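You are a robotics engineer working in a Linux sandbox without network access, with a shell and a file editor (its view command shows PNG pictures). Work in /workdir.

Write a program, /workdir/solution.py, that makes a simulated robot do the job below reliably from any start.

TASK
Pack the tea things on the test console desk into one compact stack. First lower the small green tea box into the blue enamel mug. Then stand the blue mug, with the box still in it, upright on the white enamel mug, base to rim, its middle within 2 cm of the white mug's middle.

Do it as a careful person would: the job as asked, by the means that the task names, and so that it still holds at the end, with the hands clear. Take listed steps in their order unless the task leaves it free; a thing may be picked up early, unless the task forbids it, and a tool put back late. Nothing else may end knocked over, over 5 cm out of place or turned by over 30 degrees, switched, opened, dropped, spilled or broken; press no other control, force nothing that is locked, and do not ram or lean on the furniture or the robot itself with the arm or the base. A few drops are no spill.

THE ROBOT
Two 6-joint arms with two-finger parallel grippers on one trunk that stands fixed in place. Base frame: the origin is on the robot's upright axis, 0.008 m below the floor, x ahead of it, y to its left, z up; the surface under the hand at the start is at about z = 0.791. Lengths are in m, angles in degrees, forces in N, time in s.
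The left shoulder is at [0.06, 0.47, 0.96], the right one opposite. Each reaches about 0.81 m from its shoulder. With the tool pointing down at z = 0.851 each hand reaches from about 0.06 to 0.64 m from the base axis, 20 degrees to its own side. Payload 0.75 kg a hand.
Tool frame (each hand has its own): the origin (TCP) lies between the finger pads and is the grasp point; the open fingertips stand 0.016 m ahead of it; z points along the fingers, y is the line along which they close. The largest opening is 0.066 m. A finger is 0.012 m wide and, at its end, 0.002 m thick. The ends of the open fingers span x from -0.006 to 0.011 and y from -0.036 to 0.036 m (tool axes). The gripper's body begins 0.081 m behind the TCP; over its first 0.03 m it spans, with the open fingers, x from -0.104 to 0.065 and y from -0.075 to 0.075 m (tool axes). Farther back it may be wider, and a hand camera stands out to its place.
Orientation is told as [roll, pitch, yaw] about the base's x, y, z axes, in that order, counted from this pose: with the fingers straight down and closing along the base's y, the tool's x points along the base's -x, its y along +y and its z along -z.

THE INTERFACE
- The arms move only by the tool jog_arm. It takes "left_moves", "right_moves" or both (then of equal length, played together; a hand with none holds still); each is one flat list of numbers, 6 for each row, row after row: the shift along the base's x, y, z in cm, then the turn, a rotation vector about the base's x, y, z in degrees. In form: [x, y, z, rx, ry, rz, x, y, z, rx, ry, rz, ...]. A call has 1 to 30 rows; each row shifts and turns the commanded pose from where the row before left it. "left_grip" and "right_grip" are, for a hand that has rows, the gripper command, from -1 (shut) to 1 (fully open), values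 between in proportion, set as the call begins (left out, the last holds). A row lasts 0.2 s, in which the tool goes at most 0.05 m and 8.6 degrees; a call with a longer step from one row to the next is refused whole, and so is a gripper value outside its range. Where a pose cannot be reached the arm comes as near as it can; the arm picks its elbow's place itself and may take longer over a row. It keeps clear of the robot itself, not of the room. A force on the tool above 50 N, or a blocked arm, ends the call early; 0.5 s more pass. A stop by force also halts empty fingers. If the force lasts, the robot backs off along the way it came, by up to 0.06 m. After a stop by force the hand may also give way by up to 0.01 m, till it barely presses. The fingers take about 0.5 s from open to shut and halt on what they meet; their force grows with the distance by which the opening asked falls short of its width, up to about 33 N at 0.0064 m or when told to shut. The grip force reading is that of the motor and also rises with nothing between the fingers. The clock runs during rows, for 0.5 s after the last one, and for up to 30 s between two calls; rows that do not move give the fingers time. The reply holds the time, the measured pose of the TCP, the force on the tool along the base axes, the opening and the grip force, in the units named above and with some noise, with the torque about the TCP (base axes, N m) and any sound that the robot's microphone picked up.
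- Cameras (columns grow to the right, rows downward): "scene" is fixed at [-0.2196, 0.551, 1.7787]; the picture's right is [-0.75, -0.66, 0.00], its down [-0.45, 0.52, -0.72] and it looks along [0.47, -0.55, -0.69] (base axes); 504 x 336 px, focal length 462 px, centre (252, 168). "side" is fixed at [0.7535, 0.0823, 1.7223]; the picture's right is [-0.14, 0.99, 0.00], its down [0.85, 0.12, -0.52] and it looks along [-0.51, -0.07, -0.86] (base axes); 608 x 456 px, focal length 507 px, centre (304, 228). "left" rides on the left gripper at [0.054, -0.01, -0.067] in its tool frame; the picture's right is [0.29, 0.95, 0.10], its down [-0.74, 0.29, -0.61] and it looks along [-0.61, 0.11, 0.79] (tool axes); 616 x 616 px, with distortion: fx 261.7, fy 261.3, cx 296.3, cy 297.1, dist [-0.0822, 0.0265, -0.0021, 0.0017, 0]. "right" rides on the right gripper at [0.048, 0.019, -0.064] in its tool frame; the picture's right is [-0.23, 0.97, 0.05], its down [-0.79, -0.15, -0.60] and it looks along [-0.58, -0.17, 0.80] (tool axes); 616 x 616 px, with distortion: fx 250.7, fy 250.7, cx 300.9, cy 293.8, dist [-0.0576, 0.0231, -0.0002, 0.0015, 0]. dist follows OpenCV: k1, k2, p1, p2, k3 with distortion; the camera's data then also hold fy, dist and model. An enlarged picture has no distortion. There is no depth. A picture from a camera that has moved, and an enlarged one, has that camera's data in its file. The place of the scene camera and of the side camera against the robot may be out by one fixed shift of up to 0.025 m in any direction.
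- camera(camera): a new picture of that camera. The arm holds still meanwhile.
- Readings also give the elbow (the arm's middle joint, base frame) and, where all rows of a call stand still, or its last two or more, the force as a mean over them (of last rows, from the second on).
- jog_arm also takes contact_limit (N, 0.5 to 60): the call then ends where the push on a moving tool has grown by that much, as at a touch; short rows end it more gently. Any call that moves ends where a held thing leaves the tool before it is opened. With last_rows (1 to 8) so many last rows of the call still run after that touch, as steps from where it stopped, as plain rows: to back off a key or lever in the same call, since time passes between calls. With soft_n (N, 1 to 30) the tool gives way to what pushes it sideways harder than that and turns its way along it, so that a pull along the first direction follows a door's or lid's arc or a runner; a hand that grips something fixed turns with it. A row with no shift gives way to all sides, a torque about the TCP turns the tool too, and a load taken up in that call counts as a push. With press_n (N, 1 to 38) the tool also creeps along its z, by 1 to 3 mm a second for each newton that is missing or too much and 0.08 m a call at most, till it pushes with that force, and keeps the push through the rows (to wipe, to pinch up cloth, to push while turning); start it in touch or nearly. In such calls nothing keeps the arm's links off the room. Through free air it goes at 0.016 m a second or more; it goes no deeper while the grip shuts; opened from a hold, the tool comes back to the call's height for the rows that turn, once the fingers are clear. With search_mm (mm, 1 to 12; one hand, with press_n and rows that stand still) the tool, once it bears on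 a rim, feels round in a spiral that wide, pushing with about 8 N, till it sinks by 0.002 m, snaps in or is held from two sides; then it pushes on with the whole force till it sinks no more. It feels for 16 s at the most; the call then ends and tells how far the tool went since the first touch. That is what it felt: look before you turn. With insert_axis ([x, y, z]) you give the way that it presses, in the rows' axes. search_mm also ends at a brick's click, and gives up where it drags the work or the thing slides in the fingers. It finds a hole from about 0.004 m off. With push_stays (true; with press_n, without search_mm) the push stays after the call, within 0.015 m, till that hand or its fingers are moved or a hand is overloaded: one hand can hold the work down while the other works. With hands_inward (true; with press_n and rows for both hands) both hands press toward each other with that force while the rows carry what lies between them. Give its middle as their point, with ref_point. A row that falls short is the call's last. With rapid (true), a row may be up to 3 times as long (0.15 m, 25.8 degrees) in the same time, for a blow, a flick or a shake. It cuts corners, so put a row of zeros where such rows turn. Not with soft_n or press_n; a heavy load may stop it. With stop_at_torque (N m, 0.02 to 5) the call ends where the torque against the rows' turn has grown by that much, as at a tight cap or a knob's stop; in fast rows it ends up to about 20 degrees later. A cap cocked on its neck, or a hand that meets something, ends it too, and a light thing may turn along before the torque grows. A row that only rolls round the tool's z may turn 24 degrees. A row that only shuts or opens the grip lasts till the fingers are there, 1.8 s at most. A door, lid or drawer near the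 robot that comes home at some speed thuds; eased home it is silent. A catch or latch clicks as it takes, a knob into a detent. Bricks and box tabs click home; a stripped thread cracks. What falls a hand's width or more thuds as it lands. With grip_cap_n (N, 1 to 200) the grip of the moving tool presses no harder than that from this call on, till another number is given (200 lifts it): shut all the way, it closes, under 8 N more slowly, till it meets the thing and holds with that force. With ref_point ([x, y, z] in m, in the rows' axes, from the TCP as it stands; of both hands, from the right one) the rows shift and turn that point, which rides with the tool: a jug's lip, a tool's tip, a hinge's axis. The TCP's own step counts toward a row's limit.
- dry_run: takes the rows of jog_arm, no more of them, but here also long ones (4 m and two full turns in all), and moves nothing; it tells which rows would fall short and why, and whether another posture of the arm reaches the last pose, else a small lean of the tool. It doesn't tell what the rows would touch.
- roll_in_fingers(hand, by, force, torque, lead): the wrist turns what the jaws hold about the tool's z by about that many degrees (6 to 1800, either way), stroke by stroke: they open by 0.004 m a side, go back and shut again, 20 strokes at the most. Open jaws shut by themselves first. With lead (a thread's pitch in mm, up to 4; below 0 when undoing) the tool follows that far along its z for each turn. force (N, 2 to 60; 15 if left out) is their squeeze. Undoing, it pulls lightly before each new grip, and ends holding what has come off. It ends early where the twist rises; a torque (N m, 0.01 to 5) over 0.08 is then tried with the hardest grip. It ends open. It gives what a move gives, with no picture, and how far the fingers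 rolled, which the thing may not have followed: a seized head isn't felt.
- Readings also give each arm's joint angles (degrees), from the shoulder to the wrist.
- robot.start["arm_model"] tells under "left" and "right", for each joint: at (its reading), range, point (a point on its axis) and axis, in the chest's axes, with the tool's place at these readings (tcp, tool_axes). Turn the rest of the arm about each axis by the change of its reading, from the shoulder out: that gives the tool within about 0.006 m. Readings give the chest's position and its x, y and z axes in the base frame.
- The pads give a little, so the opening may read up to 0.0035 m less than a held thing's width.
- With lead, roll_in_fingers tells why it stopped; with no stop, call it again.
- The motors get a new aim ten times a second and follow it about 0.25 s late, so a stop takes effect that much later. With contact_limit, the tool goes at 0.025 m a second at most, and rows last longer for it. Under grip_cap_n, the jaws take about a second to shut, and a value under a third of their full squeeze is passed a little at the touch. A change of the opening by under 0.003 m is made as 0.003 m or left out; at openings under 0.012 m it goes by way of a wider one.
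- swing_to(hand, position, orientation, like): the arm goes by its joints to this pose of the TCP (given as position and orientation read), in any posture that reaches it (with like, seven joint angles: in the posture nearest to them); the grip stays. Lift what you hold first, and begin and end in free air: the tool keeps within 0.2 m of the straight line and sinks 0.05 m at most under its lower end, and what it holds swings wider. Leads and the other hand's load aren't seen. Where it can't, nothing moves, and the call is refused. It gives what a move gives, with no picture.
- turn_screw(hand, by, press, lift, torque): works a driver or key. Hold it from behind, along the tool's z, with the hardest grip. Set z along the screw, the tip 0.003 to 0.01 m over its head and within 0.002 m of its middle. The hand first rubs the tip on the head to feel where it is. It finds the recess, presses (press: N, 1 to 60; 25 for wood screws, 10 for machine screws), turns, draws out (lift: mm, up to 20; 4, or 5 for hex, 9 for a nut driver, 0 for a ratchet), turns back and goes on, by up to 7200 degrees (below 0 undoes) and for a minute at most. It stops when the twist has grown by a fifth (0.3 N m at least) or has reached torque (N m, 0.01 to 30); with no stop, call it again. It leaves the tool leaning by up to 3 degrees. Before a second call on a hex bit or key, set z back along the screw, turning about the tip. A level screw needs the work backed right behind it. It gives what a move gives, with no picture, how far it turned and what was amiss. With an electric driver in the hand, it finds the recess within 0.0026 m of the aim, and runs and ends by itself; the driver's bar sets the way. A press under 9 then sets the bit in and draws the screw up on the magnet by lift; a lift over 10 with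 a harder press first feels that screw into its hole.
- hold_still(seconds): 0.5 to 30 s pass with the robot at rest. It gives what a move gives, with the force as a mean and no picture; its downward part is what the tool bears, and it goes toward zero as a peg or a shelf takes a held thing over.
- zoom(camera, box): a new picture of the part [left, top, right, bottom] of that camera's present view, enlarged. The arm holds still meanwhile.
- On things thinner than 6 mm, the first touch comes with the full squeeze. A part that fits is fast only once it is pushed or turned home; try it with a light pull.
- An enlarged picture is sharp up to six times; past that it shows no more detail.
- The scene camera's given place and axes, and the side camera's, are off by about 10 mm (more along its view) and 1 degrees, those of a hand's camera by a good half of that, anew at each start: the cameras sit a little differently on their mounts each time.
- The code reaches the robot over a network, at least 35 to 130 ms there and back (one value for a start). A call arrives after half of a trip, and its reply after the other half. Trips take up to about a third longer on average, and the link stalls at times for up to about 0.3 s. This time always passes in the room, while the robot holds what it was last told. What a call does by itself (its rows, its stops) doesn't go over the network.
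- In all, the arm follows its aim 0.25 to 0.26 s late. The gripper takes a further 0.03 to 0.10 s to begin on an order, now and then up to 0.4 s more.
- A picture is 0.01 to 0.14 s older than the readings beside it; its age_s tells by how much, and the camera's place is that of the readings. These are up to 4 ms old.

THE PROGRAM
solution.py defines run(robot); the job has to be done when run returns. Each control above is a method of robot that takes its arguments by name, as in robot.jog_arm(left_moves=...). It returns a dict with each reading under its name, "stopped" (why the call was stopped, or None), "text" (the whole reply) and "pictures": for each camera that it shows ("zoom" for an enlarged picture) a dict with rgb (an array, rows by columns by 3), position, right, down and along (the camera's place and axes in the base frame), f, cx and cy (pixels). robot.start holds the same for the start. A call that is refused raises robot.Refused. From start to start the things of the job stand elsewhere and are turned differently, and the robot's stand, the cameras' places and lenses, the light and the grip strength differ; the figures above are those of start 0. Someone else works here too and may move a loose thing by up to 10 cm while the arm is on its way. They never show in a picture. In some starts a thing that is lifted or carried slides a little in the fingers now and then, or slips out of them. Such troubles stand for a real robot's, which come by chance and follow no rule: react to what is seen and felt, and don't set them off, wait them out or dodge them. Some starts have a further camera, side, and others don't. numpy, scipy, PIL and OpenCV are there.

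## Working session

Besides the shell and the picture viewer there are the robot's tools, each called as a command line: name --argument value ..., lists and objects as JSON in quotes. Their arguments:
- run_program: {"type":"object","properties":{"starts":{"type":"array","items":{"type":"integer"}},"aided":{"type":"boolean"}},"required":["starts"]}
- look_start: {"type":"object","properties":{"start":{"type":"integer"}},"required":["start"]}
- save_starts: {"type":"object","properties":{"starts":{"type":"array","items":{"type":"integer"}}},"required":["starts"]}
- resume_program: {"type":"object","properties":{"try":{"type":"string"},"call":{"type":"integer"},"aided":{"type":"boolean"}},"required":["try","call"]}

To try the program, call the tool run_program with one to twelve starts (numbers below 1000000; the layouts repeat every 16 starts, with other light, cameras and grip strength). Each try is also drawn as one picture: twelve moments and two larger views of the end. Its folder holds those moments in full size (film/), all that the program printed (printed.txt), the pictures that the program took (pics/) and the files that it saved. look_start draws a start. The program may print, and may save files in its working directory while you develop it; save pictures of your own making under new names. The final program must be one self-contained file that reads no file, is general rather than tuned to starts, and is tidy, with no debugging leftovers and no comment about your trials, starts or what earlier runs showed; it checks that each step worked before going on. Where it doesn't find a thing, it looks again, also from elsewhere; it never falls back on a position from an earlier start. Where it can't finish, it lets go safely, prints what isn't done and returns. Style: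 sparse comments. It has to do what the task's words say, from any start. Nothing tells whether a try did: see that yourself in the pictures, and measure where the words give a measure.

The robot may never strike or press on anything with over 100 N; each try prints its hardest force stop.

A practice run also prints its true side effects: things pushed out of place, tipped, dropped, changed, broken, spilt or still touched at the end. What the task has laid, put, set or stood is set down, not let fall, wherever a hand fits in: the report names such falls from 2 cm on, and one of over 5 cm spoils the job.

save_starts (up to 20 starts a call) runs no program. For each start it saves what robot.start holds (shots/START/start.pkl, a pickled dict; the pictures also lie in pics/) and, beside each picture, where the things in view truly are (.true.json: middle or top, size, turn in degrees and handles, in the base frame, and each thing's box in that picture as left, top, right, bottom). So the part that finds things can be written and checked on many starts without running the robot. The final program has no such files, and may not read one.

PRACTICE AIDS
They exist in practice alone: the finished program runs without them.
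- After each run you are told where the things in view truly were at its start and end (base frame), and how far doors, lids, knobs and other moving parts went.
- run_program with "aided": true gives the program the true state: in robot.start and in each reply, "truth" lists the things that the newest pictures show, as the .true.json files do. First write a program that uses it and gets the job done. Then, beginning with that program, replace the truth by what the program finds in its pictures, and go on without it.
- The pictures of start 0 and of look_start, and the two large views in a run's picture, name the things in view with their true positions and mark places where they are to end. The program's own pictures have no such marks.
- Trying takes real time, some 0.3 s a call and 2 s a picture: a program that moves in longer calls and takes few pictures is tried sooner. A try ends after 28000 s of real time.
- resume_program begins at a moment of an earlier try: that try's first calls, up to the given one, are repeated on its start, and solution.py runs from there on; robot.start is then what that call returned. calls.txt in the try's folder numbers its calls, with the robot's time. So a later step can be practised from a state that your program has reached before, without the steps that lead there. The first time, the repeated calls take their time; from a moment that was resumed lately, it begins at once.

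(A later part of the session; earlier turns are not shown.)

```bash
cd /workdir && cat src/f_task.py
```

```text
# ---------------------------------------------------------------- the job

LABELS = {"blue": "blue mug", "white": "white mug", "box": "tea box"}
STEPS = {"box": ("blue", box_grasps, box_goals), "blue": ("white", rim_grasps_beside_box, stack_goals)}
SQUEEZE = {"box": 9, "blue": 200}
PAUSES = {"box": (MUG_HEIGHT + 0.004, MUG_HEIGHT - 0.03), "blue": (0.027, 0.012)}
SHUT = 0.0012
RELAY_COST = 8


def box_in_mug(world):
    if not {"box", "blue"} <= set(world.things):
        return False
    centre = (inverse(world.pose("blue")) @ world.pose("box"))[:3, 3]
    return norm(centre[:2]) < 0.02 and 0 < centre[2] < (MUG_FLOOR + BOX_HALF[2]) * world.size() + 0.012


def stacked(world):
    if not {"blue", "white"} <= set(world.things):
        return False
    foot = world.pose("blue")[:3, 3] - world.pose("white")[:3, 3]
    return norm(foot[:2]) < 0.012 and abs(foot[2] - STACK_STEP * world.size()) < 0.008 and tilt_of(world.pose("blue")) < 7 * DEG


class Job(Body):
    def __init__(self, robot):
        super().__init__(robot)
        self.away = set(HANDS)
        self.way_out = None
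        self.least_opening = SHUT

    def missing(self):
        return [name for name in LABELS if name not in self.world.things]

    def search(self, views):
        """Look afresh for whatever is missing. At first the mugs stand on the desk, which gives its height."""
        world, at_first = self.world, self.world.panel is None
        if at_first and not world.things:
            world.observe([view for view in views if view.camera in HANDS], ["fingers"])
        for name in self.missing():
            if name == "box":
                find_box(world, views)
            else:
                find_mug(world, views, name, on_desk=at_first)
            if name in world.things:
                close = self.close_ups([name])
                if world.observe(close, [name]):
                    world.forget(name)
                elif name != "box":
                    find_handle(world, close, name)
                elif box_in_mug(world):
                    world.put("box", world.pose("box"), spread(0.002, 0.002, 2, 3), "blue")
        dbg_state(self)  #D

    def survey(self):
        """Search from one lookout after another until everything is found."""
        world, at_first, earlier = self.world, self.world.panel is None, []
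        for lookout in LOOKOUTS:
            if not self.missing() and (world.flasks or not at_first):
                return
            for hand in HANDS:
                earlier.append(self.whole[hand])
                post, other = mirrored(hand, lookout), world.tool(OTHER[hand])
                if hand not in self.away and room_at(world, hand, post[None], other[None])[0] > 0.04:
                    self.take_post(hand, post)
            views = self.pictures()
            self.search(views)
            if at_first and not self.missing():
                find_flasks(world, views + earlier)
                find_panel(world, views)
        if self.missing():
            raise Setback("the " + " and the ".join(map(LABELS.get, self.missing())) + " can't be seen")

    def survey_with_load(self, hand, aside):
        """The load may hide what is missing, so it is carried aside if one look is not enough."""
        if self.missing():
            self.search(self.pictures())
        if self.missing():
            self.travel(hand, aside)
            self.survey()

    def watch(self, names):
        """Check on things in enlarged pictures and tell whether all are there; what stood and has gone is forgotten."""
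        world = self.world
        names = [name for name in names if name in world.things]
        held, views = [name for name in names if world.things[name][0] in HANDS], self.close_ups(names)
        for name in names:
            world.loosen(name, spread(0.001, 0.001, 1.5, 1.5) if name in held else spread(0.0005, 0.0001, 0.1, 0.5))
        lost = world.observe(views, names)
        for name in lost:
            world.loosen(name, spread(0.007, 0.007, 9, 9) if name in held else spread(0.006, 0.002, 4, 6))
        lost = lost and world.observe(views, lost)
        for name in set(lost).difference(held):
            world.forget(name)
        lost and dbg("LOST", lost)  #D
        dbg_state(self)  #D
        return not lost

    def take_post(self, hand, post):
        if np.abs(post - self.joints(hand)).max() > 5 * DEG:
            self.sweep(hand, post)

    def stand_by(self, hand, route):
        """Bring the idle hand to where it is clear of the other's route and sees its lower end past its fingers."""
        world, view, posts = self.world, self.whole[hand], mirrored(hand, STANDBYS)
        work = np.r_[min(route[[0, -1], :3, 3], key=lambda end: end[2])[:2], world.desk() + MUG_HEIGHT]
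        pixels = view.pixels(point(inverse(world.arms[hand].forward(posts) @ world.mount(hand)), work))
        cost = norm(pixels / (2 * view.width, view.height) - (0.25, 0.22)).clip(0, 0.5)
        cost += 20 * (0.07 - room_at(world, hand, posts, route)).clip(0) + 0.1 * norm(posts - self.joints(hand))
        self.take_post(hand, posts[cost.argmin()])

    def travel(self, hand, goal):
        route = plan_route(self.world, hand, goal)
        self.stand_by(OTHER[hand], route)
        self.away.add(hand)
        self.follow(hand, self.joints_for(hand, route[1:]))

    def back_out(self, hand):
        if self.way_out is not None:
            self.settle(hand, self.way_out, 0.007)
            self.way_out = None

    def holds(self, hand):
        if not self.world.borne_by(hand):
            return False
        self.note(hand, self.robot.hold_still(seconds=1.5))
        return self.world.opening(hand) > self.least_opening

    def let_go(self, hand, by):
        """Open a little; fingers that are wedged in the mug take hold again and try higher up."""
        wanted = min(self.world.opening(hand) + by, FULL_OPENING)
        for _ in range(3):
            self.grip(hand, wanted)
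            if self.world.opening(hand) > wanted - 0.0022:
                return
            self.grip(hand, 0)
            self.line(hand, shifted(self.world.tool(hand), 0.005 * UP))
        raise Setback("the fingers do not open")

    def withdraw(self, hand):
        world, post = self.world, mirrored(hand, LOOKOUTS[0])
        if world.panel is not None:
            try:
                self.back_out(hand)
                self.travel(hand, world.arms[hand].forward(post))
            except Setback as trouble:
                print("Leaving upward instead:", trouble)
        if world.panel is None or np.abs(post - self.joints(hand)).max() > 15 * DEG:
            self.anchor(hand)
            self.sweep(hand, self.joints(hand) - (0, 10 * DEG, 0, 0, 0, 0), post)
        self.grip(hand, FULL_OPENING)
        self.away.discard(hand)
        self.way_out = None

    def free(self, hand):
        """Set down on the spot what is still held, and bring the hand back to its lookout."""
        world = self.world
        if self.holds(hand):
            height = min(apply(world.pose(name), thing_points(world, name))[:, 2].min() for name in world.borne_by(hand))
            self.way_out = shifted(world.tool(hand), max(world.desk() + HOVER - height, 0) * UP)
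            with contextlib.suppress(Setback):
                self.jog(hand, [shifted(self.command[hand], (world.desk() - height) * UP)], contact_limit=15)
        self.let_go(hand, RELEASE["blue"])
        world.forget(hand)
        self.withdraw(hand)

    def pick(self, hand, name, grasp):
        world = self.world

        def target(rise):
            return backed_off(world.pose(name) @ grasp.tool, rise)

        self.grip(hand, open_for(name, grasp))
        self.travel(hand, target(HOVER + 0.015))
        self.way_out = world.tool(hand)
        for rise in (0.032, 0.0, 0.0):
            self.watch(world.borne_by(name) if rise else [name])
            dbg("pick err", gap(world.tool(hand), target(0)) * MM)  #D
            self.settle(hand, target(rise))
        self.grip(hand, 0, grip_cap_n=SQUEEZE[name])
        dbg("width", world.opening(hand), round(grasp.width, 4), world.reading[hand + "_grip_force"])  #D
        self.least_opening = max(SHUT, grasp.width - 0.007)
        if not self.least_opening < world.opening(hand) < grasp.width + 0.007:
            raise Setback(f"the grasp missed the {LABELS[name]}")
        world.put(name, world.tool(hand) @ grasp.held, spread(0.003, 0.003, 4, 4), hand)
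        self.way_out = backed_off(world.tool(hand), 0.04)

    def sits_well(self, hand, name, grasp):
        """Whether a held thing shows, and the pads are still well below its upper edge."""
        if not self.watch([name]):
            return False
        pad = point(inverse(self.world.pose(name)) @ self.world.tool(hand), PAD)
        dbg("held", gap(inverse(self.world.tool(hand)) @ self.world.pose(name), grasp.held) * MM, (pad - point(inverse(grasp.held), PAD)) * 1000, self.world.opening(hand))  #D
        return pad[2] < point(inverse(grasp.held), PAD)[2] + 0.011

    def place(self, hand, name, support, goals, goal_costs):
        world = self.world

        def held():
            return inverse(world.tool(hand)) @ world.pose(name)

        def target(rise):
            return shifted(world.base(support) @ seat @ inverse(held()), rise * UP)

        costs = place_costs(world, hand, name, [held()], goals)[0] + goal_costs
        if support != "desk" and not np.isfinite(costs.min()):
            raise Setback(f"the {LABELS[support]} can't be reached with this hold")
        seat = inverse(world.base(support)) @ goals[costs.argmin()]
        self.travel(hand, target(RISE[name]))
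        self.way_out = world.tool(hand)
        for rise in PAUSES[name]:
            if not self.watch([name, support]) and support != "desk":
                raise Setback(f"the {LABELS[name]} or the {LABELS[support]} is not where it was expected")
            dbg("place err", gap(world.pose(name), world.base(support) @ seat) * MM, world.opening(hand))  #D
            self.settle(hand, target(rise))
        lowest = release_height(world, held(), world.opening(hand)) if support == "blue" else -1
        for push in (0.002, 0.004, 0.006, None):
            self.watch([name])
            error = gap(world.pose(name), world.base(support) @ seat)
            dbg("final err", error * MM, round(lowest, 4))  #D
            if error[2] < max(lowest, 0) + 0.004 and norm(error[:2]) < 0.008:
                break
            if push is None:
                raise Setback(f"the {LABELS[name]} does not go down into its place")
            self.line(hand, target(max(lowest, -push)), 0.006)
        self.let_go(hand, RELEASE[name])
        world.put(name, world.base(support) @ seat, spread(0.003, 0.003, 3, 4), "blue" if support == "blue" else "desk")
        self.way_out = backed_off(world.tool(hand), HOVER)

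    def choose(self, name):
        """The plan for a thing's step, what it is set on, and its goals; by way of the desk if that is easier."""
        world, (support, grasps_of, goals_of) = self.world, STEPS[name]
        grasps, goals = grasps_of(world), goals_of(world)
        plan = plan_transfer(world, name, grasps, *goals)
        if plan.cost > RELAY_COST + 4:
            stops = relay_goals(world, self.pictures(), name, grasps, *goals)
            relay = plan_transfer(world, name, grasps, *stops)
            dbg("relay", plan.cost, relay.cost)  #D
            if relay.cost + RELAY_COST < plan.cost:
                return relay, "desk", lambda world: stops
        if not np.isfinite(plan.cost):
            raise Setback(f"no safe way to move the {LABELS[name]} was found")
        return plan, support, goals_of

    def move(self, name):
        world = self.world
        plan, support, goals_of = self.choose(name)
        hand = plan.hand
        dbg("plan", name, round(plan.cost, 1), hand, support, round(np.arccos(-(world.pose(name) @ plan.grasp.tool)[2, 2]) / DEG), round(plan.grasp.cost, 1))  #D
        self.pick(hand, name, plan.grasp)
        origin, aside = world.pose(name), shifted(self.way_out, HOVER * UP)
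        for tries_left in reversed(range(7)):
            try:
                self.back_out(hand)
                if tries_left > 2 and self.sits_well(hand, name, plan.grasp):
                    self.survey_with_load(hand, aside)
                    self.place(hand, name, support, *goals_of(world))
                else:
                    print(f"Putting the {LABELS[name]} back for a new hold.")
                    self.place(hand, name, "desk", origin[None], 0)
                break
            except Setback as trouble:
                if not (tries_left and self.holds(hand)):
                    raise
                print("Trying again:", trouble)
                dbg("RETRY", trouble)  #D
        self.withdraw(hand)
        self.watch(["blue", "box"])

    def work(self):
        stalls = 0
        for tries_left in reversed(range(16)):
            try:
                for hand in sorted(self.away):
                    self.free(hand)
                if tries_left < 2 or stalls > 2:
                    return
                self.survey()
                if box_in_mug(self.world) and stacked(self.world):
                    return
                self.move("blue" if box_in_mug(self.world) else "box")
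            except (Setback, self.robot.Refused) as trouble:
                print("Starting over:", trouble)
                dbg("SETBACK", trouble)  #D
                stalls += not self.away


def run(robot):
    job = Job(robot)
    job.work()
    for done, result in ((box_in_mug, "the tea box is in the blue mug"), (stacked, "the blue mug stands on the white mug")):
        print("Done:" if done(job.world) else "Not done:", result)
```

```bash
cd /workdir && cat src/b_vision.py
```

```text
# ---------------------------------------------------------------- pictures

class View:
    """One picture with its lens and the colour channels that the outlines are sought in."""

    def __init__(self, camera, picture):
        self.camera = camera
        axes = np.stack([picture["right"], picture["down"], picture["along"]], 1)
        self.given = frame(picture["position"], Rotation.from_matrix(axes).as_matrix())
        self.focal = np.array([picture["f"], picture.get("fy", picture["f"])])
        self.centre = np.array([picture["cx"], picture["cy"]]) - 0.5
        self.dist = picture.get("dist")
        self.height, self.width = picture["rgb"].shape[:2]
        rgb = cv2.GaussianBlur(np.asarray(picture["rgb"], np.float32), (0, 0), 0.6)
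        few = rgb[::4, ::4].reshape(-1, 3)
        plain = few[(np.ptp(few, axis=1) < 0.25 * few.max(1)) & (few.mean(1) > 80)]
        rgb /= np.percentile(plain, 60, axis=0).astype(np.float32) if len(plain) > 50 else 128
        r, g, b = np.moveaxis(rgb, 2, 0).copy()
        grey = (r + g + b) / 3
        level = grey + 0.12

        def ramp(value, low, high):
            return np.clip((value - low) / (high - low), 0, 1)

        self.channels = {
            "r": r, "b": b, "grey": grey,
            "dark": ramp(-grey, -0.9, -0.1),
            "carton": ramp(((r + g) / 2 - b) / level, 0.12, 0.42),
            "green": ramp((g - b) / level, 0.22, 0.36) * ramp((g - r) / level, -0.08, -0.02),
            "blue": ramp((b - r) / level, 0.08, 0.36),
            "bluish": ramp((b - r) / level, -0.04, 0.3),
            "tea": ramp((r - np.maximum(g, b)) / level, 0.08, 0.22),
        }

    def pixels(self, points):
        """Pixels of points given in the camera's axes; those behind it land far outside."""
        depth = points[..., 2]
        x, y = (np.where(depth > 0.005, points[..., i] / np.maximum(depth, 0.005), 9).clip(-9, 9) for i in (0, 1))
        if self.dist is not None:
            k1, k2, p1, p2, k3 = self.dist
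            r2 = np.minimum(x * x + y * y, 5)
            bend = 1 + r2 * (k1 + r2 * (k2 + r2 * k3))
            x, y = (x * bend + 2 * p1 * x * y + p2 * (r2 + 2 * x * x),
                    y * bend + 2 * p2 * x * y + p1 * (r2 + 2 * y * y))
        return np.stack([x, y], -1) * self.focal + self.centre

    def shows(self, pixels):
        return ((pixels >= 2) & (pixels <= (self.width - 3, self.height - 3))).all(-1)

    def sample(self, channel, pixels):
        flat = pixels.reshape(-1, 2).astype(np.float32)
        padded = np.pad(flat, ((0, 1024 - len(flat) % 1024), (0, 0))).reshape(-1, 1024, 2)
        values = cv2.remap(self.channels[channel], padded, None, cv2.INTER_LINEAR, borderMode=cv2.BORDER_REPLICATE)
        return values.ravel()[:len(flat)].reshape(pixels.shape[:-1])


def along_edges(starts, ends, step):
    counts = np.maximum(norm(ends - starts) // step, 1).astype(int)
    share = np.concatenate([(np.arange(n) + 0.5) / n for n in counts])[:, None]
    starts, ends = np.repeat(starts, counts, 0), np.repeat(ends, counts, 0)
    return starts + share * (ends - starts), unit(ends - starts)


def silhouette(vertices, eye):
    """Edges round a convex body, running clockwise in the picture of an eye."""
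    ahead = unit(vertices.mean(0) - eye)
    right = unit(np.cross((0.3, 0.5, 0.81), ahead))
    rays = vertices - eye
    flat = np.stack([rays @ right, rays @ np.cross(ahead, right)], 1) / np.maximum(rays @ ahead, 1e-3)[:, None]
    hull = vertices[cv2.convexHull((1000 * flat).astype(np.float32), returnPoints=False)[:, 0]]
    return hull, np.roll(hull, -1, 0)


BOX_VERTICES = np.concatenate([corners(-half, half) for half in BOX_HALF - 0.003 * (1 - np.eye(3))])
MUG_VERTICES = np.concatenate([ring(radius, z, 48) for radius, z in (
    (WALL_OUTER - 0.007, 0), (WALL_OUTER - 0.002, 0.003), (WALL_OUTER, 0.009), (WALL_OUTER, MUG_HEIGHT))])


def outline(name, eye, size):
    """Pieces (points, tangents, channel, is a dark line) of a thing's outline as an eye sees it.

    For the fingers, the size is their opening.
    """
    if name == "fingers":
        starts = np.array([FINGER_KNEE[1], FINGER_TIP[1], FINGER_TIP[2]]) + (0, size / 2, 0)
        ends = np.array([FINGER_TIP[1], FINGER_TIP[0], FINGER_KNEE[2]]) + (0, size / 2, 0)
        return [(*along_edges(np.r_[starts, ends * (1, -1, 1)], np.r_[ends, starts * (1, -1, 1)], 0.002), "dark", False)]
    if name == "box":
        return [(*along_edges(*silhouette(BOX_VERTICES * size, eye), 0.003), "carton", False)]
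    rim = ring(RIM_RADIUS * size, RIM_LEVEL * size, 90)
    pieces = [(rim, unit(np.cross(UP, rim)), {"blue": "b", "white": "r"}.get(name, "grey"), True)]
    if name == "blue":
        points, tangents = along_edges(*silhouette(MUG_VERTICES * size, eye), 0.005)
        crossing = points + (eye - points) * ((rim[0, 2] - points[:, 2]) / (eye[2] - points[:, 2]))[:, None]
        clear = (norm(crossing[:, :2]) > (RIM_RADIUS + 0.005) * size) & (points[:, 2] < rim[0, 2] - 0.01)
        pieces.append((points[clear], tangents[clear], "bluish", False))
    return pieces


class Edges:
    """Edge strength along the normals of an outline, and how the outline moves with the pose."""

    def __init__(self, view, name, pose, size, hidden, reach):
        self.reach = reach
        parts = []
        for local, tangents, channel, is_line in outline(name, inverse(pose)[:3, 3], size):
            points = apply(pose, local)
            pixels = view.pixels(points)
            seen = view.shows(pixels) & ~hidden(points)
            points, pixels, tangents = points[seen], pixels[seen], tangents[seen] @ pose[:3, :3].T
            motion = (view.pixels(points[:, None] + 1e-5 * np.eye(3)) - pixels[:, None]) / 1e-5
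            along = unit(np.einsum("ni,nij->nj", tangents, motion))
            normals = along[:, ::-1] * (1, -1)
            shift = np.einsum("nij,nj->ni", motion, normals)
            step = np.maximum(0.5, 0.0003 * norm(shift))[:, None]

            def profile(at):
                ticks = (at + np.arange(-reach - 2, reach + 3) * step)[..., None] * normals[:, None]
                return sum(view.sample(channel, (pixels + k * step * along)[:, None] + ticks) for k in (-2, 0, 2)) / 3

            if is_line:
                half = np.maximum(1.1, RIM_WIDTH * size * norm(shift) / 2)[:, None]
                inner, outer = profile(-half), profile(half)
                drop, rise = (inner[:, :-4] - inner[:, 4:]).clip(0), (outer[:, 4:] - outer[:, :-4]).clip(0)
                bead = (inner[:, 4:] + outer[:, :-4] + profile(0)[:, 2:-2]) / 3
                dark = np.clip(3.5 * (1 - bead / np.maximum(inner[:, :-4], outer[:, 4:]).clip(0.1)), 0, 1)
                # The far side of a rim shows best by its inner edge, the near side by its outer edge.
                facing = -(unit(local[seen] * (1, 1, 0)) @ pose[:3, :3].T * unit(points)).sum(1)
                near = np.clip(facing / 0.3, 0, 1)[:, None]
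                strength = dark * (np.sqrt(drop * rise) + np.minimum(0.1, near * rise + (1 - near) * 0.6 * drop)) / 0.08
            else:
                values = profile(0)
                strength = (values[:, :-4] - values[:, 4:]).clip(0) / 0.15
            parts.append((strength, np.c_[shift, np.cross(points - pose[:3, 3], shift)] / step,
                          np.full(len(step), is_line), pixels))
        self.strength, self.slopes, self.is_line, self.pixels = map(np.concatenate, zip(*parts))

    def search(self, root, widths, random):
        """The nudge, out of those that are likely, that lays most of the outline on edges."""
        best = np.zeros(6)
        response = self.strength ** 2 / (self.strength ** 2 + 1.5)
        rows = np.arange(len(response))
        for width in widths:
            trials = best + width * random.normal(size=(900, 6)) @ root.T
            trials[0] = best
            blur = max(1.0, 0.2 * width * np.median(norm(self.slopes @ root)))
            soft = gaussian_filter1d(maximum_filter1d(response, int(blur) * 2 + 1), blur)
            soft[:, [0, -1]] = 0
            at = np.rint(trials @ self.slopes.T + self.reach).astype(int).clip(0, 2 * self.reach)
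            best = trials[np.argsort(soft[rows, at].sum(1))[-3:]].mean(0)
        return best

    def peaks(self):
        ticks = np.arange(-self.reach, self.reach + 1)
        at = (self.strength * np.exp(-0.5 * (ticks / self.reach) ** 2))[:, 1:-1].argmax(1) + 1
        before, top, after = (self.strength[np.arange(len(at)), at + k] for k in (-1, 0, 1))
        fine = np.clip(0.5 * (after - before) / np.maximum(2 * top - before - after, 1e-6), -1, 1)
        return ticks[at] + fine, top


def turning_about(centre, pose, across, depth, tilt):
    """Covariance of a pose in a camera's axes that is unsure about a centre; depth is a share."""
    ray = point(pose, centre)
    covariance, lever = np.diag(spread(across, across, tilt, tilt) ** 2), np.eye(6)
    covariance[:3, :3] += np.outer(ray, ray) * depth ** 2
    lever[:3, 3:] = np.cross(np.eye(3), pose[:3, 3] - ray).T
    return lever @ covariance @ lever.T


class Sighting:
    """A thing's pose in a camera's axes, fitted near a guess, and how firmly the picture holds it."""

    def __init__(self, view, name, guess, size, covariance, hidden, seed=0):
        self.view, self.name, self.size, self.pose = view, name, size, guess
        self.expected = self.matched = self.quality = 0
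        root = np.linalg.cholesky(covariance)
        random = np.random.default_rng(seed)
        for reach, widths in ((70, (1.4, 0.7, 0.35)), (30, (0.5, 0.25, 0.12, 0.06))):
            edges = Edges(view, name, self.pose, size, hidden, reach)
            self.expected = max(self.expected, len(edges.slopes))
            if len(edges.slopes) < 14:
                return
            self.pose = nudge(self.pose, edges.search(root, widths, random))
        prior = np.zeros((7, 7))
        prior[:6, :6], prior[6, 6] = 0.5 * inverse(root), 1.0
        for reach in (10, 7, 5, 5):
            edges = Edges(view, name, self.pose, size, hidden, reach)
            offsets, strength = edges.peaks()
            strong = strength > 1
            if strong.sum() < 14:
                return
            # The last column lets colour edges lie a little outside or inside the true outline.
            slopes = np.c_[edges.slopes, ~edges.is_line]
            away, step = np.r_[gap(self.pose, guess), 0], np.zeros(7)
            for tolerance in (reach, 4, 2.5, 2.5):
                closeness = strong * np.clip(1 - ((offsets - slopes @ step) / tolerance) ** 2, 0, 1)
                weights = closeness * 1.6 * np.sqrt(min(1, 14 / strong.sum()))
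                step = np.linalg.lstsq(np.r_[slopes * weights[:, None], prior],
                                       np.r_[offsets * weights, -prior @ away], rcond=None)[0]
            self.pose = nudge(self.pose, step[:6])
        self.expected, self.matched = len(offsets), int((closeness > 0.35).sum())
        self.quality = np.mean(closeness * np.minimum(strength / 3, 1)) - 0.004 * norm(prior @ away) ** 2
        rows = np.c_[slopes[:, 6], slopes[:, :6], slopes[:, :6] @ step[:6] - offsets] * weights[:, None]
        reduced = np.linalg.qr(np.r_[rows, np.eye(8)[:1]], mode="r")[1:7, 1:]
        centre = RIM_LEVEL * size * UP * (name not in ("box", "fingers"))
        model_error = reduced[:, :6] @ turning_about(centre, self.pose, 0.0003, 0.005, 0.6) @ reduced[:, :6].T
        reduced = np.linalg.solve(np.linalg.cholesky(np.eye(6) + model_error), reduced)
        self.weight, self.offset = reduced[:, :6], reduced[:, 6]

    @property
    def share(self):
        return self.matched / max(self.expected, 1)

    @property
    def good(self):
        return self.matched >= 18 and self.share >= 0.55 + 5 / self.matched

    def misfit(self, pose, size):
        return self.weight @ gap(frame(pose[:3, 3] * self.size / size, pose[:3, :3]), self.pose) + self.offset


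def desk_grid(step):
    return np.stack(np.meshgrid(np.arange(0.1, 0.85, step), np.arange(-0.6, 0.6, step), 0.0, indexing="ij"), -1)[:, :, 0]


def summits(score, apart, count):
    score = score.copy()
    for _ in range(count):
        i, j = np.unravel_index(score.argmax(), score.shape)
        yield i, j, score[i, j]
        score[max(i - apart, 0):i + apart + 1, max(j - apart, 0):j + apart + 1] = -np.inf


def dark_rings(view, camera, level, size):
    """Places of level dark rings, as a rim of the given size would have to lie to look so."""
    step, pad = 0.002, 34
    grid = desk_grid(step) + level * UP
    pixels = view.pixels(apply(inverse(camera), grid))
    flat = np.pad(view.sample("grey", pixels) * view.shows(pixels), pad + 3)
    rows, cols = grid.shape[:2]

    def cut(image, margin, di, dj, border):
        return image[margin + di:margin + di + rows + 2 * border, margin + dj:margin + dj + cols + 2 * border]

    directions = ring(1, 0, 32)[:, :2]
    lines = []
    for di, dj in np.rint(2.6 * directions[:16]).astype(int):
        depth = np.minimum(cut(flat, 3, di, dj, pad), cut(flat, 3, -di, -dj, pad)) - cut(flat, 3, 0, 0, pad)
        lines.append(cv2.dilate(np.clip(depth / 0.15 - 0.1, 0, 1), np.ones((3, 3))))
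    lines = [line - 0.5 * cv2.blur(line, (15, 15)) for line in lines]
    radii = RIM_RADIUS * size * np.linspace(0.78, 1.28, 12)
    scores = np.array([sum(cut(lines[k % 16], pad, di, dj, 0) for k, (di, dj) in
                           enumerate(np.rint(radius / step * directions).astype(int))) / 32 for radius in radii])
    eye = camera[:3, 3]
    return [eye + (grid[i, j] - eye) * RIM_RADIUS * size / radii[scores[:, i, j].argmax()]
            for i, j, score in summits(scores.max(0), 12, 5) if score > 0.25]
```

```bash
cd /workdir && cat src/c_world.py
```

```text
# ---------------------------------------------------------------- the estimate of the scene

PLAY = np.array([0.0007] * 3 + [0.25 * DEG] * 3)
FLASK = post(FLASK_RADIUS, FLASK_HEIGHT)


class World:
    """Kalman filter over the things' poses and size and the errors of the cameras and arms."""

    def __init__(self, start):
        self.reading = start
        self.arms = {hand: Arm(hand, start) for hand in HANDS}
        self.mounts = {hand: inverse(read_pose(start, hand)) @ View(hand, start["pictures"][hand]).given for hand in HANDS}
        self.slots, self.things, self.flasks, self.panel = {}, {}, [], None
        self.x, self.P = np.zeros(0), np.zeros((0, 0))
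        self.renew("desk", [0.07, 0.006, 0.025])
        for camera in start["pictures"]:
            self.renew(camera, spread(0.005, 0.005, 0.6, 0.6) if camera in HANDS else spread(0.018, 0.018, 1.0, 1.0))
        for hand in HANDS:
            self.renew(hand + " joints", np.array([1.4, 0.9, 0.9, 3.0, 3.0, 3.0, 0.4, 0.7]) * DEG)
            self.renew(hand + " play", PLAY)

    def renew(self, key, sigma):
        if key not in self.slots:
            self.slots[key] = np.arange(len(sigma)) + len(self.x)
            self.x, self.P = np.pad(self.x, (0, len(sigma))), np.pad(self.P, (0, len(sigma)))
        slot = self.slots[key]
        self.x[slot] = self.P[slot] = self.P[:, slot] = 0
        self.loosen(key, sigma)

    def loosen(self, key, sigma):
        self.P[self.slots[key], self.slots[key]] += np.square(sigma)

    def value(self, key):
        return self.x[self.slots[key]]

    def put(self, name, pose, sigma, holder="desk"):
        self.things[name] = holder, inverse(self.base(holder)) @ pose
        self.renew(name, sigma)

    def size(self, name="mug"):
        return 0.96 + self.x[0] + self.x[1] * (name == "box")

    def desk(self):
        return DESK_HEIGHT * self.size() + self.x[2]

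    def joint_error(self, hand, q):
        error = self.value(hand + " joints")
        return error[:6] + (0, error[6] * np.sin(q[1]), 0, 0, error[7] * np.sin(q[1] + q[2] + q[4]), 0)

    def tool(self, hand, read=None):
        """Where the tool truly is."""
        read = read_pose(self.reading, hand) if read is None else read
        arm = self.arms[hand]
        q = arm.solve(read)[0]
        true, model = arm.forward(np.array([q + self.joint_error(hand, q), q]))
        return nudge(true @ inverse(model) @ read, self.value(hand + " play"))

    def base(self, holder):
        if holder == "desk":
            return frame(self.desk() * UP)
        return self.tool(holder) if holder in HANDS else self.pose(holder)

    def chain(self, name):
        """The thing and, in turn, whatever bears it."""
        return [name] + (self.chain(self.things[name][0]) if name in self.things else [])

    def borne_by(self, holder):
        return [name for name in self.things if holder in self.chain(name)]

    def apart_from(self, holder):
        return [name for name in self.things if holder not in self.chain(name)]

    def forget(self, name):
        for each in self.borne_by(name):
            del self.things[each]

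    def pose(self, name):
        if name not in self.things:
            raise Setback(f"the {LABELS[name]} is not where it was expected")
        holder, anchor = self.things[name]
        return self.base(holder) @ nudge(anchor, self.value(name))

    def mount(self, hand):
        return nudge(self.mounts[hand], self.value(hand))

    def camera(self, view):
        if view.camera not in HANDS:
            return nudge(view.given, self.value(view.camera))
        return self.tool(view.camera, view.given @ inverse(self.mounts[view.camera])) @ self.mount(view.camera)

    def opening(self, hand):
        return self.reading[hand + "_gripper_width"]

    def expect(self, view, name):
        """A thing's pose in the camera's axes, and its size."""
        if name == "fingers":
            return inverse(self.mount(view.camera)), self.opening(view.camera)
        return inverse(self.camera(view)) @ self.pose(name), self.size(name)

    def linearise(self, view, name, function):
        keys = [view.camera]
        if name != "fingers":
            *things, holder = self.chain(name)
            hands = {view.camera, holder}.intersection(HANDS)
            keys += ["desk"] + things + [hand + part for hand in hands for part in (" joints", " play")]
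        value, slopes = function(*self.expect(view, name)), np.zeros((6, len(self.x)))
        for i in np.concatenate([self.slots[key] for key in keys]):
            self.x[i] += 1e-6
            slopes[:, i] = (function(*self.expect(view, name)) - value) / 1e-6
            self.x[i] -= 1e-6
        return value, slopes

    def robot_solids(self, hand):
        tool, arm = self.tool(hand), self.arms[hand]
        upper, fore, _ = arm.links(arm.solve(tool)[0])
        return hand_solids(tool, self.opening(hand)) + [(upper, LINK), (fore, LINK)]

    def hider(self, view, name):
        """A test of which points, in the camera's axes, lie behind something other than the thing."""
        camera, size = self.camera(view), self.size()
        others = {other: self.pose(other) for other in self.things if other != name}
        solids = [(np.eye(4), STAND)] + [(frame(foot), FLASK) for foot in self.flasks]
        if name != "fingers":
            solids += self.robot_solids("left") + self.robot_solids("right")
            solids += [(self.tool(hand) @ self.mount(hand), HAND_CAMERA) for hand in HANDS if hand != view.camera]
        if "box" in others:
            solids.append((others.pop("box"), block(-BOX_HALF * size, BOX_HALF * size)))
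        solids = [(inverse(pose) @ camera, solid) for pose, solid in solids]
        mugs = [inverse(pose) @ camera for pose in others.values()]

        def hidden(points):
            out = np.zeros(len(points), bool)
            for T, solid in solids:
                out |= solid.blocks(T[:3, 3], apply(T, points), 0.0015)
            for T in mugs:
                eye, rays = T[:3, 3], apply(T, points) - T[:3, 3]
                a, b = norm(rays[:, :2]) ** 2 + 1e-12, rays[:, :2] @ eye[:2]
                for radius in (WALL_OUTER * size - 0.001, RIM_RADIUS * size + 0.002):
                    root = b * b - a * (eye[:2] @ eye[:2] - radius ** 2)
                    for sign in (-1, 1):
                        share = (-b + sign * np.sqrt(np.abs(root))) / a
                        z = eye[2] + share * rays[:, 2]
                        out |= (root > 0) & (share > 0) & (share < 1) & (z > 0.004) & (z < MUG_HEIGHT * size + 0.003)
            return out

        return hidden

    def sight(self, view, name):
        pose, size = self.expect(view, name)
        _, slopes = self.linearise(view, name, lambda T, s: gap(frame(T[:3, 3] * size / s, T[:3, :3]), pose))
        covariance = slopes @ self.P @ slopes.T + np.diag(spread(0.001, 0.001, 0.5, 0.5) ** 2)
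        hidden, fits = self.hider(view, name), []
        while len(fits) < 5 and not any(fit.quality > 0.75 for fit in fits):
            fits.append(Sighting(view, name, pose, size, covariance, hidden, len(fits)))
        return max(fits, key=lambda fit: fit.quality)

    def absorb(self, sightings):
        """Update the estimate; returns the sightings that agree with it."""
        sightings = [s for s in sightings if s.good]
        before, root = self.x.copy(), np.linalg.cholesky(self.P)
        while sightings:
            z = np.zeros(len(before))
            for _ in range(3):
                misfits, slopes = map(np.concatenate, zip(*[self.linearise(s.view, s.name, s.misfit) for s in sightings]))
                A = slopes @ root
                target, weights = A @ z - misfits, np.ones(len(misfits))
                for _ in range(8):
                    information = A.T @ (A * weights[:, None]) + np.eye(len(z))
                    z = np.linalg.solve(information, A.T @ (weights * target))
                    errors = ((A @ z - target).reshape(-1, 6) ** 2).sum(1)
                    weights = np.repeat(0.6 / (1 + errors / 15), 6)
                step = before + root @ z - self.x
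                self.x += step
                if np.abs(step).max() < 0.01:
                    break
            if errors.max() < 200:
                half = root @ np.linalg.cholesky(inverse(information))
                self.P = half @ half.T
                break
            del sightings[errors.argmax()]
            self.x = before.copy()
        return sightings

    def observe(self, views, names):
        """Fit the things near where they are expected; returns those that are not there."""
        def found(name, among):
            expected = sum(s.expected for s in sightings if s.name == name and s.expected > 24)
            return (1 + sum(s.matched for s in among if s.name == name and s.good)) / (1 + expected)

        sightings = [self.sight(view, name) for view in views for name in names]
        held = self.absorb([s for s in sightings if found(s.name, sightings) > 0.3])
        seen = {s.name for s in held}
        held += self.absorb([self.sight(s.view, s.name) for s in sightings if s not in held and s.name in seen])
        dbg_sightings(self, sightings, held)  #D
        return [name for name in names if found(name, held) < 0.45]


# ---------------------------------------------------------------- finding things afresh

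def wall_colour(sighting):
    """Which mug a rim belongs to, or None where too little of its outside shows."""
    view, pose, size = sighting.view, sighting.pose, sighting.size
    wall = np.concatenate([ring(WALL_OUTER * size, z * size, 36) for z in (0.02, 0.035, 0.05)])
    facing = (unit(wall * (1, 1, 0)) * unit(inverse(pose)[:3, 3] - wall)).sum(1) > 0.2
    pixels = view.pixels(apply(pose, wall[facing]))
    pixels = pixels[view.shows(pixels)]
    if len(pixels) < 8:
        return None
    if view.sample("blue", pixels).mean() > 0.55:
        return "blue"
    plain = (view.sample("grey", pixels) > 0.55) & (view.sample("blue", pixels) < 0.4)
    return "white" if plain.mean() > 0.6 else None


def rim_sightings(world, view, on_desk):
    """All mug rims in a picture, each with the place of that mug's foot."""
    camera, size = world.camera(view), world.size()
    eye, level, top = camera[:3, 3], world.desk() + RIM_LEVEL * size, RIM_LEVEL * size * UP
    hidden = world.hider(view, "mug")
    for centre in dark_rings(view, camera, level, size):
        guess = inverse(camera) @ frame(centre - top)
        sighting = Sighting(view, "mug", guess, size, turning_about(top, guess, 0.002, 0.03, 2.5 if on_desk else 6), hidden)
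        if sighting.good and sighting.matched > 35:
            ray = point(camera @ sighting.pose, top) - eye
            growth = eye[2] / (level - ray[2])
            if not on_desk:
                yield sighting, eye + ray - top
            elif abs(growth - 1) < 0.18:
                yield sighting, np.r_[(eye + growth * ray)[:2], world.desk()]


def find_mug(world, views, name, on_desk):
    rims = [(s, foot, wall_colour(s)) for view in views for s, foot in rim_sightings(world, view, on_desk)]

    def group(place):
        return [s for s, foot, colour in rims if norm(foot - place) < 0.06 and colour in (name, None)]

    taken = [world.pose(other)[:3, 3] for other in world.things if other != "box"]
    places = [foot for _, foot, colour in rims if colour == name and all(norm(foot - each) > 0.05 for each in taken)]
    if places:
        place = max(places, key=lambda each: sum(s.matched * s.share ** 2 for s in group(each)))
        world.put(name, frame(place), spread(0.04, 0.0002, 0.1, 0.1) if on_desk else spread(0.04, 0.03, 10, 0.1))
        for sighting in group(place):
            sighting.name = name
        if not world.absorb(group(place)):
            world.forget(name)


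def colour_votes(world, views, channel, heights, combine=np.mean, erosion=1):
    """The places of the desk over which two or more cameras agree best that a colour stands."""
    grid, layers = desk_grid(0.004) + world.desk() * UP, []
    for height in heights:
        pixels = [view.pixels(apply(inverse(world.camera(view)), grid + height * UP)) for view in views]
        votes = np.array([cv2.erode(view.sample(channel, p) * view.shows(p), np.ones((erosion, erosion)))
                          for view, p in zip(views, pixels)])
        layers.append(cv2.GaussianBlur(votes.sum(0) - 0.8 * votes.max(0), (0, 0), 3))
    return [(grid[i, j], value) for i, j, value in summits(combine(layers, axis=0), 18, 3)]


class Blob:
    """Lays a convex body over a colour in several pictures at once."""

    def __init__(self, world, views, vertices, worth):
        self.vertices, self.cameras = vertices, [(view, inverse(world.camera(view))) for view in views]
        for view in views:
            view.channels["area"] = np.cumsum(worth(view.channels), 1, np.float32)

    def uncovered(self, pose):
        total = 0
        for view, camera in self.cameras:
            T = camera @ pose
            pixels = view.pixels(apply(T, along_edges(*silhouette(self.vertices, inverse(T)[:3, 3]), 0.003)[0]))
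            pixels = pixels.clip(0, (view.width - 1, view.height - 1))
            rise = (np.roll(pixels[:, 1], -1) - np.roll(pixels[:, 1], 1)) / 2
            total -= view.sample("area", pixels) @ rise * abs(T[2, 3]) ** 3 / norm(T[:3, 3]) / view.focal[0] ** 2
        return 1e4 * total

    def improve(self, pose, axes):
        basis = np.diag([0.008] * 3 + [12 * DEG] * 3)[axes]
        best = minimize(lambda d: self.uncovered(nudge(pose, d @ basis)), np.zeros(len(axes)), method="Nelder-Mead",
                        options={"initial_simplex": np.eye(len(axes) + 1)[:, 1:], "xatol": 0.1, "fatol": 0.2})
        return nudge(pose, best.x @ basis)


def find_box(world, views):
    def worth(colours):
        may_hide = np.maximum(colours["blue"], colours["dark"] > 0.5)
        return colours["carton"] - (1 - colours["carton"]) * (1 - 0.7 * may_hide)

    size = world.size("box")
    blob = Blob(world, views, BOX_VERTICES * size, worth)
    feet = [foot for foot, votes in colour_votes(world, views, "green", (0.012, 0.03, 0.05, 0.07)) if votes > 0.08]
    if "blue" in world.things:
        floor = point(world.pose("blue"), MUG_FLOOR * UP)
        feet = [floor if norm(foot - floor) < WALL_INNER else foot for foot in feet] + [floor]
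    for foot in feet:
        poses = []
        for face in (np.eye(3), about(0, np.pi / 2), about(1, np.pi / 2)):
            centre = foot + np.abs(face[2]) @ BOX_HALF * size * UP
            turned = sorted(frame(centre, about(2, np.arange(8) * np.pi / 8) @ face), key=blob.uncovered)
            poses += [blob.improve(pose, [0, 1, 5]) for pose in turned[:2]]
        for sigma in (spread(0.004, 0.001, 0.3, 5), spread(0.004, 0.004, 5, 5)):
            world.put("box", min(poses, key=blob.uncovered), sigma)
            sightings = [world.sight(view, "box") for view in views]
            if sum(s.matched for s in sightings if s.good) > 0.6 * sum(s.expected for s in sightings) and world.absorb(sightings):
                return
            poses = [blob.improve(pose, list(range(6))) for pose in poses]
        world.forget("box")


def find_handle(world, views, name):
    """Turn a mug's model to where the pictures show its handle; returns how well it shows."""
    pose, size = world.pose(name), world.size()
    yaws = np.arange(120) * 3 * DEG
    points = apply(pose @ frame(R=about(2, yaws)), along_edges(HANDLE[:-1], HANDLE[1:], 0.003)[0] * size)
    score = np.zeros(len(yaws))
    for view in views:
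        local = apply(inverse(world.camera(view)), points)
        pixels = view.pixels(local)
        seen = view.shows(pixels) & ~world.hider(view, "handle")(local.reshape(-1, 3)).reshape(len(yaws), -1)
        along = np.gradient(pixels, axis=1)
        pitch = 0.001 * view.focal[0] / np.abs(local[..., 2:])
        ticks = pixels[:, :, None] + np.arange(-9, 10)[:, None] * (unit(along)[..., ::-1] * (1, -1) * pitch)[:, :, None]
        values = gaussian_filter1d(view.sample("r", ticks), 0.8, axis=1)
        edges = np.clip(np.abs(values[..., 2:] - values[..., :-2]) / 0.07 - 0.2, 0, 1)
        colour = view.sample("blue", pixels) if name == "blue" else view.sample("grey", pixels) > 0.5
        weights = seen * norm(along / pitch) / 3
        score += (weights * (colour * edges[..., :8].max(-1) * edges[..., 9:].max(-1) - 0.35)).mean(1)
    score = gaussian_filter1d(score, 1.5, mode="wrap")
    holder, anchor = world.things[name]
    world.things[name] = holder, anchor @ frame(R=about(2, yaws[score.argmax()]))
    dbg("handle", name, round(score.max(), 2), round(np.roll(score, -score.argmax())[10:-10].max(), 2))  #D
    return score.max()


def is_bare(world, views, spot):
    """Whether the desk shows plain, with room for a mug, round a spot."""
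    patch, plain = spot + np.concatenate([ring(radius, 0, 24) for radius in (0.015, 0.035, 0.055)]), []
    for view in views:
        local = apply(inverse(world.camera(view)), patch)
        pixels = view.pixels(local)
        seen = view.shows(pixels) & ~world.hider(view, "desk")(local)
        marked = np.max([view.sample(channel, pixels) for channel in ("dark", "carton", "blue", "tea")], axis=0) > 0.6
        plain.append(seen * (1 - 2 * marked))
    votes = np.sum(plain, axis=0)
    return (votes > 0).mean() > 0.8 and (votes < 0).mean() < 0.02


def find_flasks(world, views):
    """Glass hardly shows, so a flask is found by the tea in it."""
    votes = colour_votes(world, views, "tea", (0.015, 0.035, 0.055), np.min, erosion=5)
    tea = np.r_[ring(0.028, 0.005, 16), ring(0.028, 0.075, 16)] * world.size()
    blob = Blob(world, views, tea, lambda colours: colours["tea"] - 0.2)
    world.flasks = [blob.improve(frame(foot), [0, 1])[:3, 3] for foot, value in votes if value > max(0.15, 0.55 * votes[0][1])]
    dbg("flask", np.array(world.flasks) * 1000, [round(float(v), 2) for f, v in votes])  #D


def find_panel(world, views):
    """The console's leaning back panel, as the plane on which the pictures agree best."""
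    places = np.array([world.pose(name)[:3, 3] for name in world.things])
    middle = np.r_[places[:, :2].mean(0), world.desk()]
    cameras = [inverse(world.camera(view)) for view in views]
    grid = np.stack(np.meshgrid(0.0, np.arange(-0.5, 0.5, 0.012), np.arange(0.05, 0.5, 0.012), indexing="ij"), -1)[0]
    for view, camera in zip(views, cameras):
        blur = 0.005 * view.focal[0] / norm(point(camera, middle))
        view.channels["soft"] = cv2.GaussianBlur(view.channels["b"], (0, 0), blur)

    def plane(yaw, behind):
        normal = about(2, yaw)[:, 0]
        return frame(middle + normal * (behind + ((places - middle) @ normal).max()), about(2, yaw) @ about(1, PANEL_LEAN))

    def discord(guess):
        details = []
        for view, camera in zip(views, cameras):
            pixels = view.pixels(apply(camera @ plane(*guess), grid))
            values = view.sample("soft", pixels)
            details.append(np.tanh((values - cv2.blur(values, (7, 7))) / 0.08) * view.shows(pixels))
        return np.sum(np.square(details)) - np.sum(sum(details) ** 2)

    rough = min(itertools.product(np.arange(-68, 69, 4) * DEG, np.arange(0.02, 0.3, 0.015)), key=discord)
    simplex = rough + np.array([[0, 0], [2 * DEG, 0], [0, 0.008]])
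    best = minimize(discord, rough, method="Nelder-Mead", options={"initial_simplex": simplex, "maxfev": 40})
    world.panel = plane(*best.x)
    dbg("panel", round(best.x[0] / DEG, 1), round(world.panel[:3, 3] @ about(2, best.x[0])[:, 0], 3), round(best.fun))  #D
```

```bash
cd /workdir && cat dev/scen_drop.py dev/scen_move.py dev/dbg.py dev/logger.py; ls runs | tail -30; ls runs/012_start18
```

```text
# ======== development only: let go on the way, to practise finding and retaking what has fallen
_plain=run
def run(robot):
    rng=np.random.default_rng(int(abs(robot.start['pictures']['scene']['position'][0])*1e6))
    todo=list(DROPS); old=Job.travel
    def travel(self,hand,goal):
        w=self.world; load=[n for n in w.things if w.things[n][0]==hand]
        if not load or load[0] not in todo: return old(self,hand,goal)
        todo.remove(load[0]); route=plan_route(w,hand,goal); self.stand_by(OTHER[hand],route)
        k=int(len(route)*rng.uniform(*DROPS[load[0]])); dbg('DROP',load,k,len(route))
        self.follow(hand,self.joints_for(hand,route[1:k]))
        if load[0]=='box':
            T=w.tool(hand); self.jog(hand,[self.command[hand]@frame(R=about(int(rng.integers(2)),rng.choice([-1,1])*38*DEG))])
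        dbg_state(self)
        self.grip(hand,w.opening(hand)+0.02); self.grip(hand,0); raise Setback('let go on purpose')
    Job.travel=travel
    _plain(robot)
DROPS={'box':(0.3,0.5),'blue':(0.25,0.75)}


# ======== development only: no side camera, and beliefs shifted as if things had been moved
_plain=run
def run(robot):
    robot.start={**robot.start,'pictures':{c:p for c,p in robot.start['pictures'].items() if c!='side'}}
    rng=np.random.default_rng(int(abs(robot.start['pictures']['scene']['position'][0])*1e6))
    todo=[('move','box','box'),('sits_well','box','blue'),('move','blue','blue'),('sits_well','blue','white')]
    def hook(method):
        old=getattr(Job,method)
        def new(self,*a):
            name=a[0] if method=='move' else a[1]
            for t in todo:
                if t[:2]==(method,name):
                    todo.remove(t); w=self.world; h,A=w.things[t[2]]
                    for _ in range(50):
                        d=np.r_[unit(rng.normal(size=2))*rng.uniform(0.01,0.1),0,0,0,rng.uniform(-.6,.6)]
                        if clearance(w,apply(nudge(w.pose(t[2]),d),thing_points(w,t[2])),w.apart_from(t[2]),-1)>0.03: break
                    w.things[t[2]]=h,nudge(A,d); dbg('SHIFT',t,d*MM); break
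            return old(self,*a)
        setattr(Job,method,new)
    hook('move'); hook('sits_well')
    _plain(robot)
def dbg_sightings(world,S,held):
    H={(s.view.camera,s.name):s for s in held}
    dbg('  see',' | '.join(n+': '+' '.join(f"{s.view.camera[:2]}{H.get((s.view.camera,n),s).matched}/{H.get((s.view.camera,n),s).expected}{'' if (s.view.camera,n) in H else 'x'}" for s in S if s.name==n) for n in dict.fromkeys(s.name for s in S)))
def dbg_state(job):
    w=job.world
    dbg('  #%d'%(job.robot.k if 'k' in job.robot.__dict__ else len(job.robot.log)-1),' '.join('%s %s y%.0f t%.1f'%(n,np.round(point(w.pose(n),np.array([HANDLE_OFFSET,0,MUG_HEIGHT/2])*w.size()*(n!='box'))*1000,1),yaw_of(w.pose(n))/DEG,tilt_of(w.pose(n))/DEG) for n in sorted(w.things)),'s%.3f'%w.size())


# ======== development only
import pickle as _pk, time as _time, traceback as _tb
class _Log:
    def __init__(s, robot):
        s.robot, s.start, s.Refused = robot, robot.start, robot.Refused; s.log=[('start',{},robot.start)]
    def __getattr__(s, n):
        def f(**k):
            try: r = getattr(s.robot, n)(**k)
            except s.robot.Refused as e:
                dbg('REFUSED', n, e); s.log.append((n,k,str(e))); raise
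            s.log.append((n, k, {**r,'pictures':{c:{a:b for a,b in p.items() if a!='rgb'} for c,p in r['pictures'].items()}}))
            if r.get('stopped'): dbg('STOPPED', r['stopped'])
            for key in r:
                if 'sound' in key or 'heard' in key: dbg('SOUND', key, r[key])
            return r
        return f
_F=[]
def dbg(*a):
    if not _F: _F.append(open('dbg.txt','w')); np.set_printoptions(precision=1,suppress=True,linewidth=200)
    print(*a,file=_F[0],flush=True)
MM=np.array([1000]*3+[1/DEG]*3)
_run=run
def run(robot):
    L=_Log(robot); t=_time.time(); c=_time.process_time()
    try: _run(L)
    finally:
        dbg('real',round(_time.time()-t),'cpu',round(_time.process_time()-c)); _pk.dump(L.log,open('log.pkl','wb'))
008_start11
008_start4
008_start8
008_start9
009_start12
009_start13
009_start14
009_start15
009_start6
009_start8
010_start100
010_start101
010_start102
010_start103
010_start104
010_start105
010_start106
010_start107
010_start108
010_start109
010_start110
010_start111
011_start16
011_start18
011_start21
011_start26
012_start18
012_start19
012_start23
012_start30
calls.txt
dbg.txt
film
film.png
log.pkl
pics
printed.txt
solution.py
```

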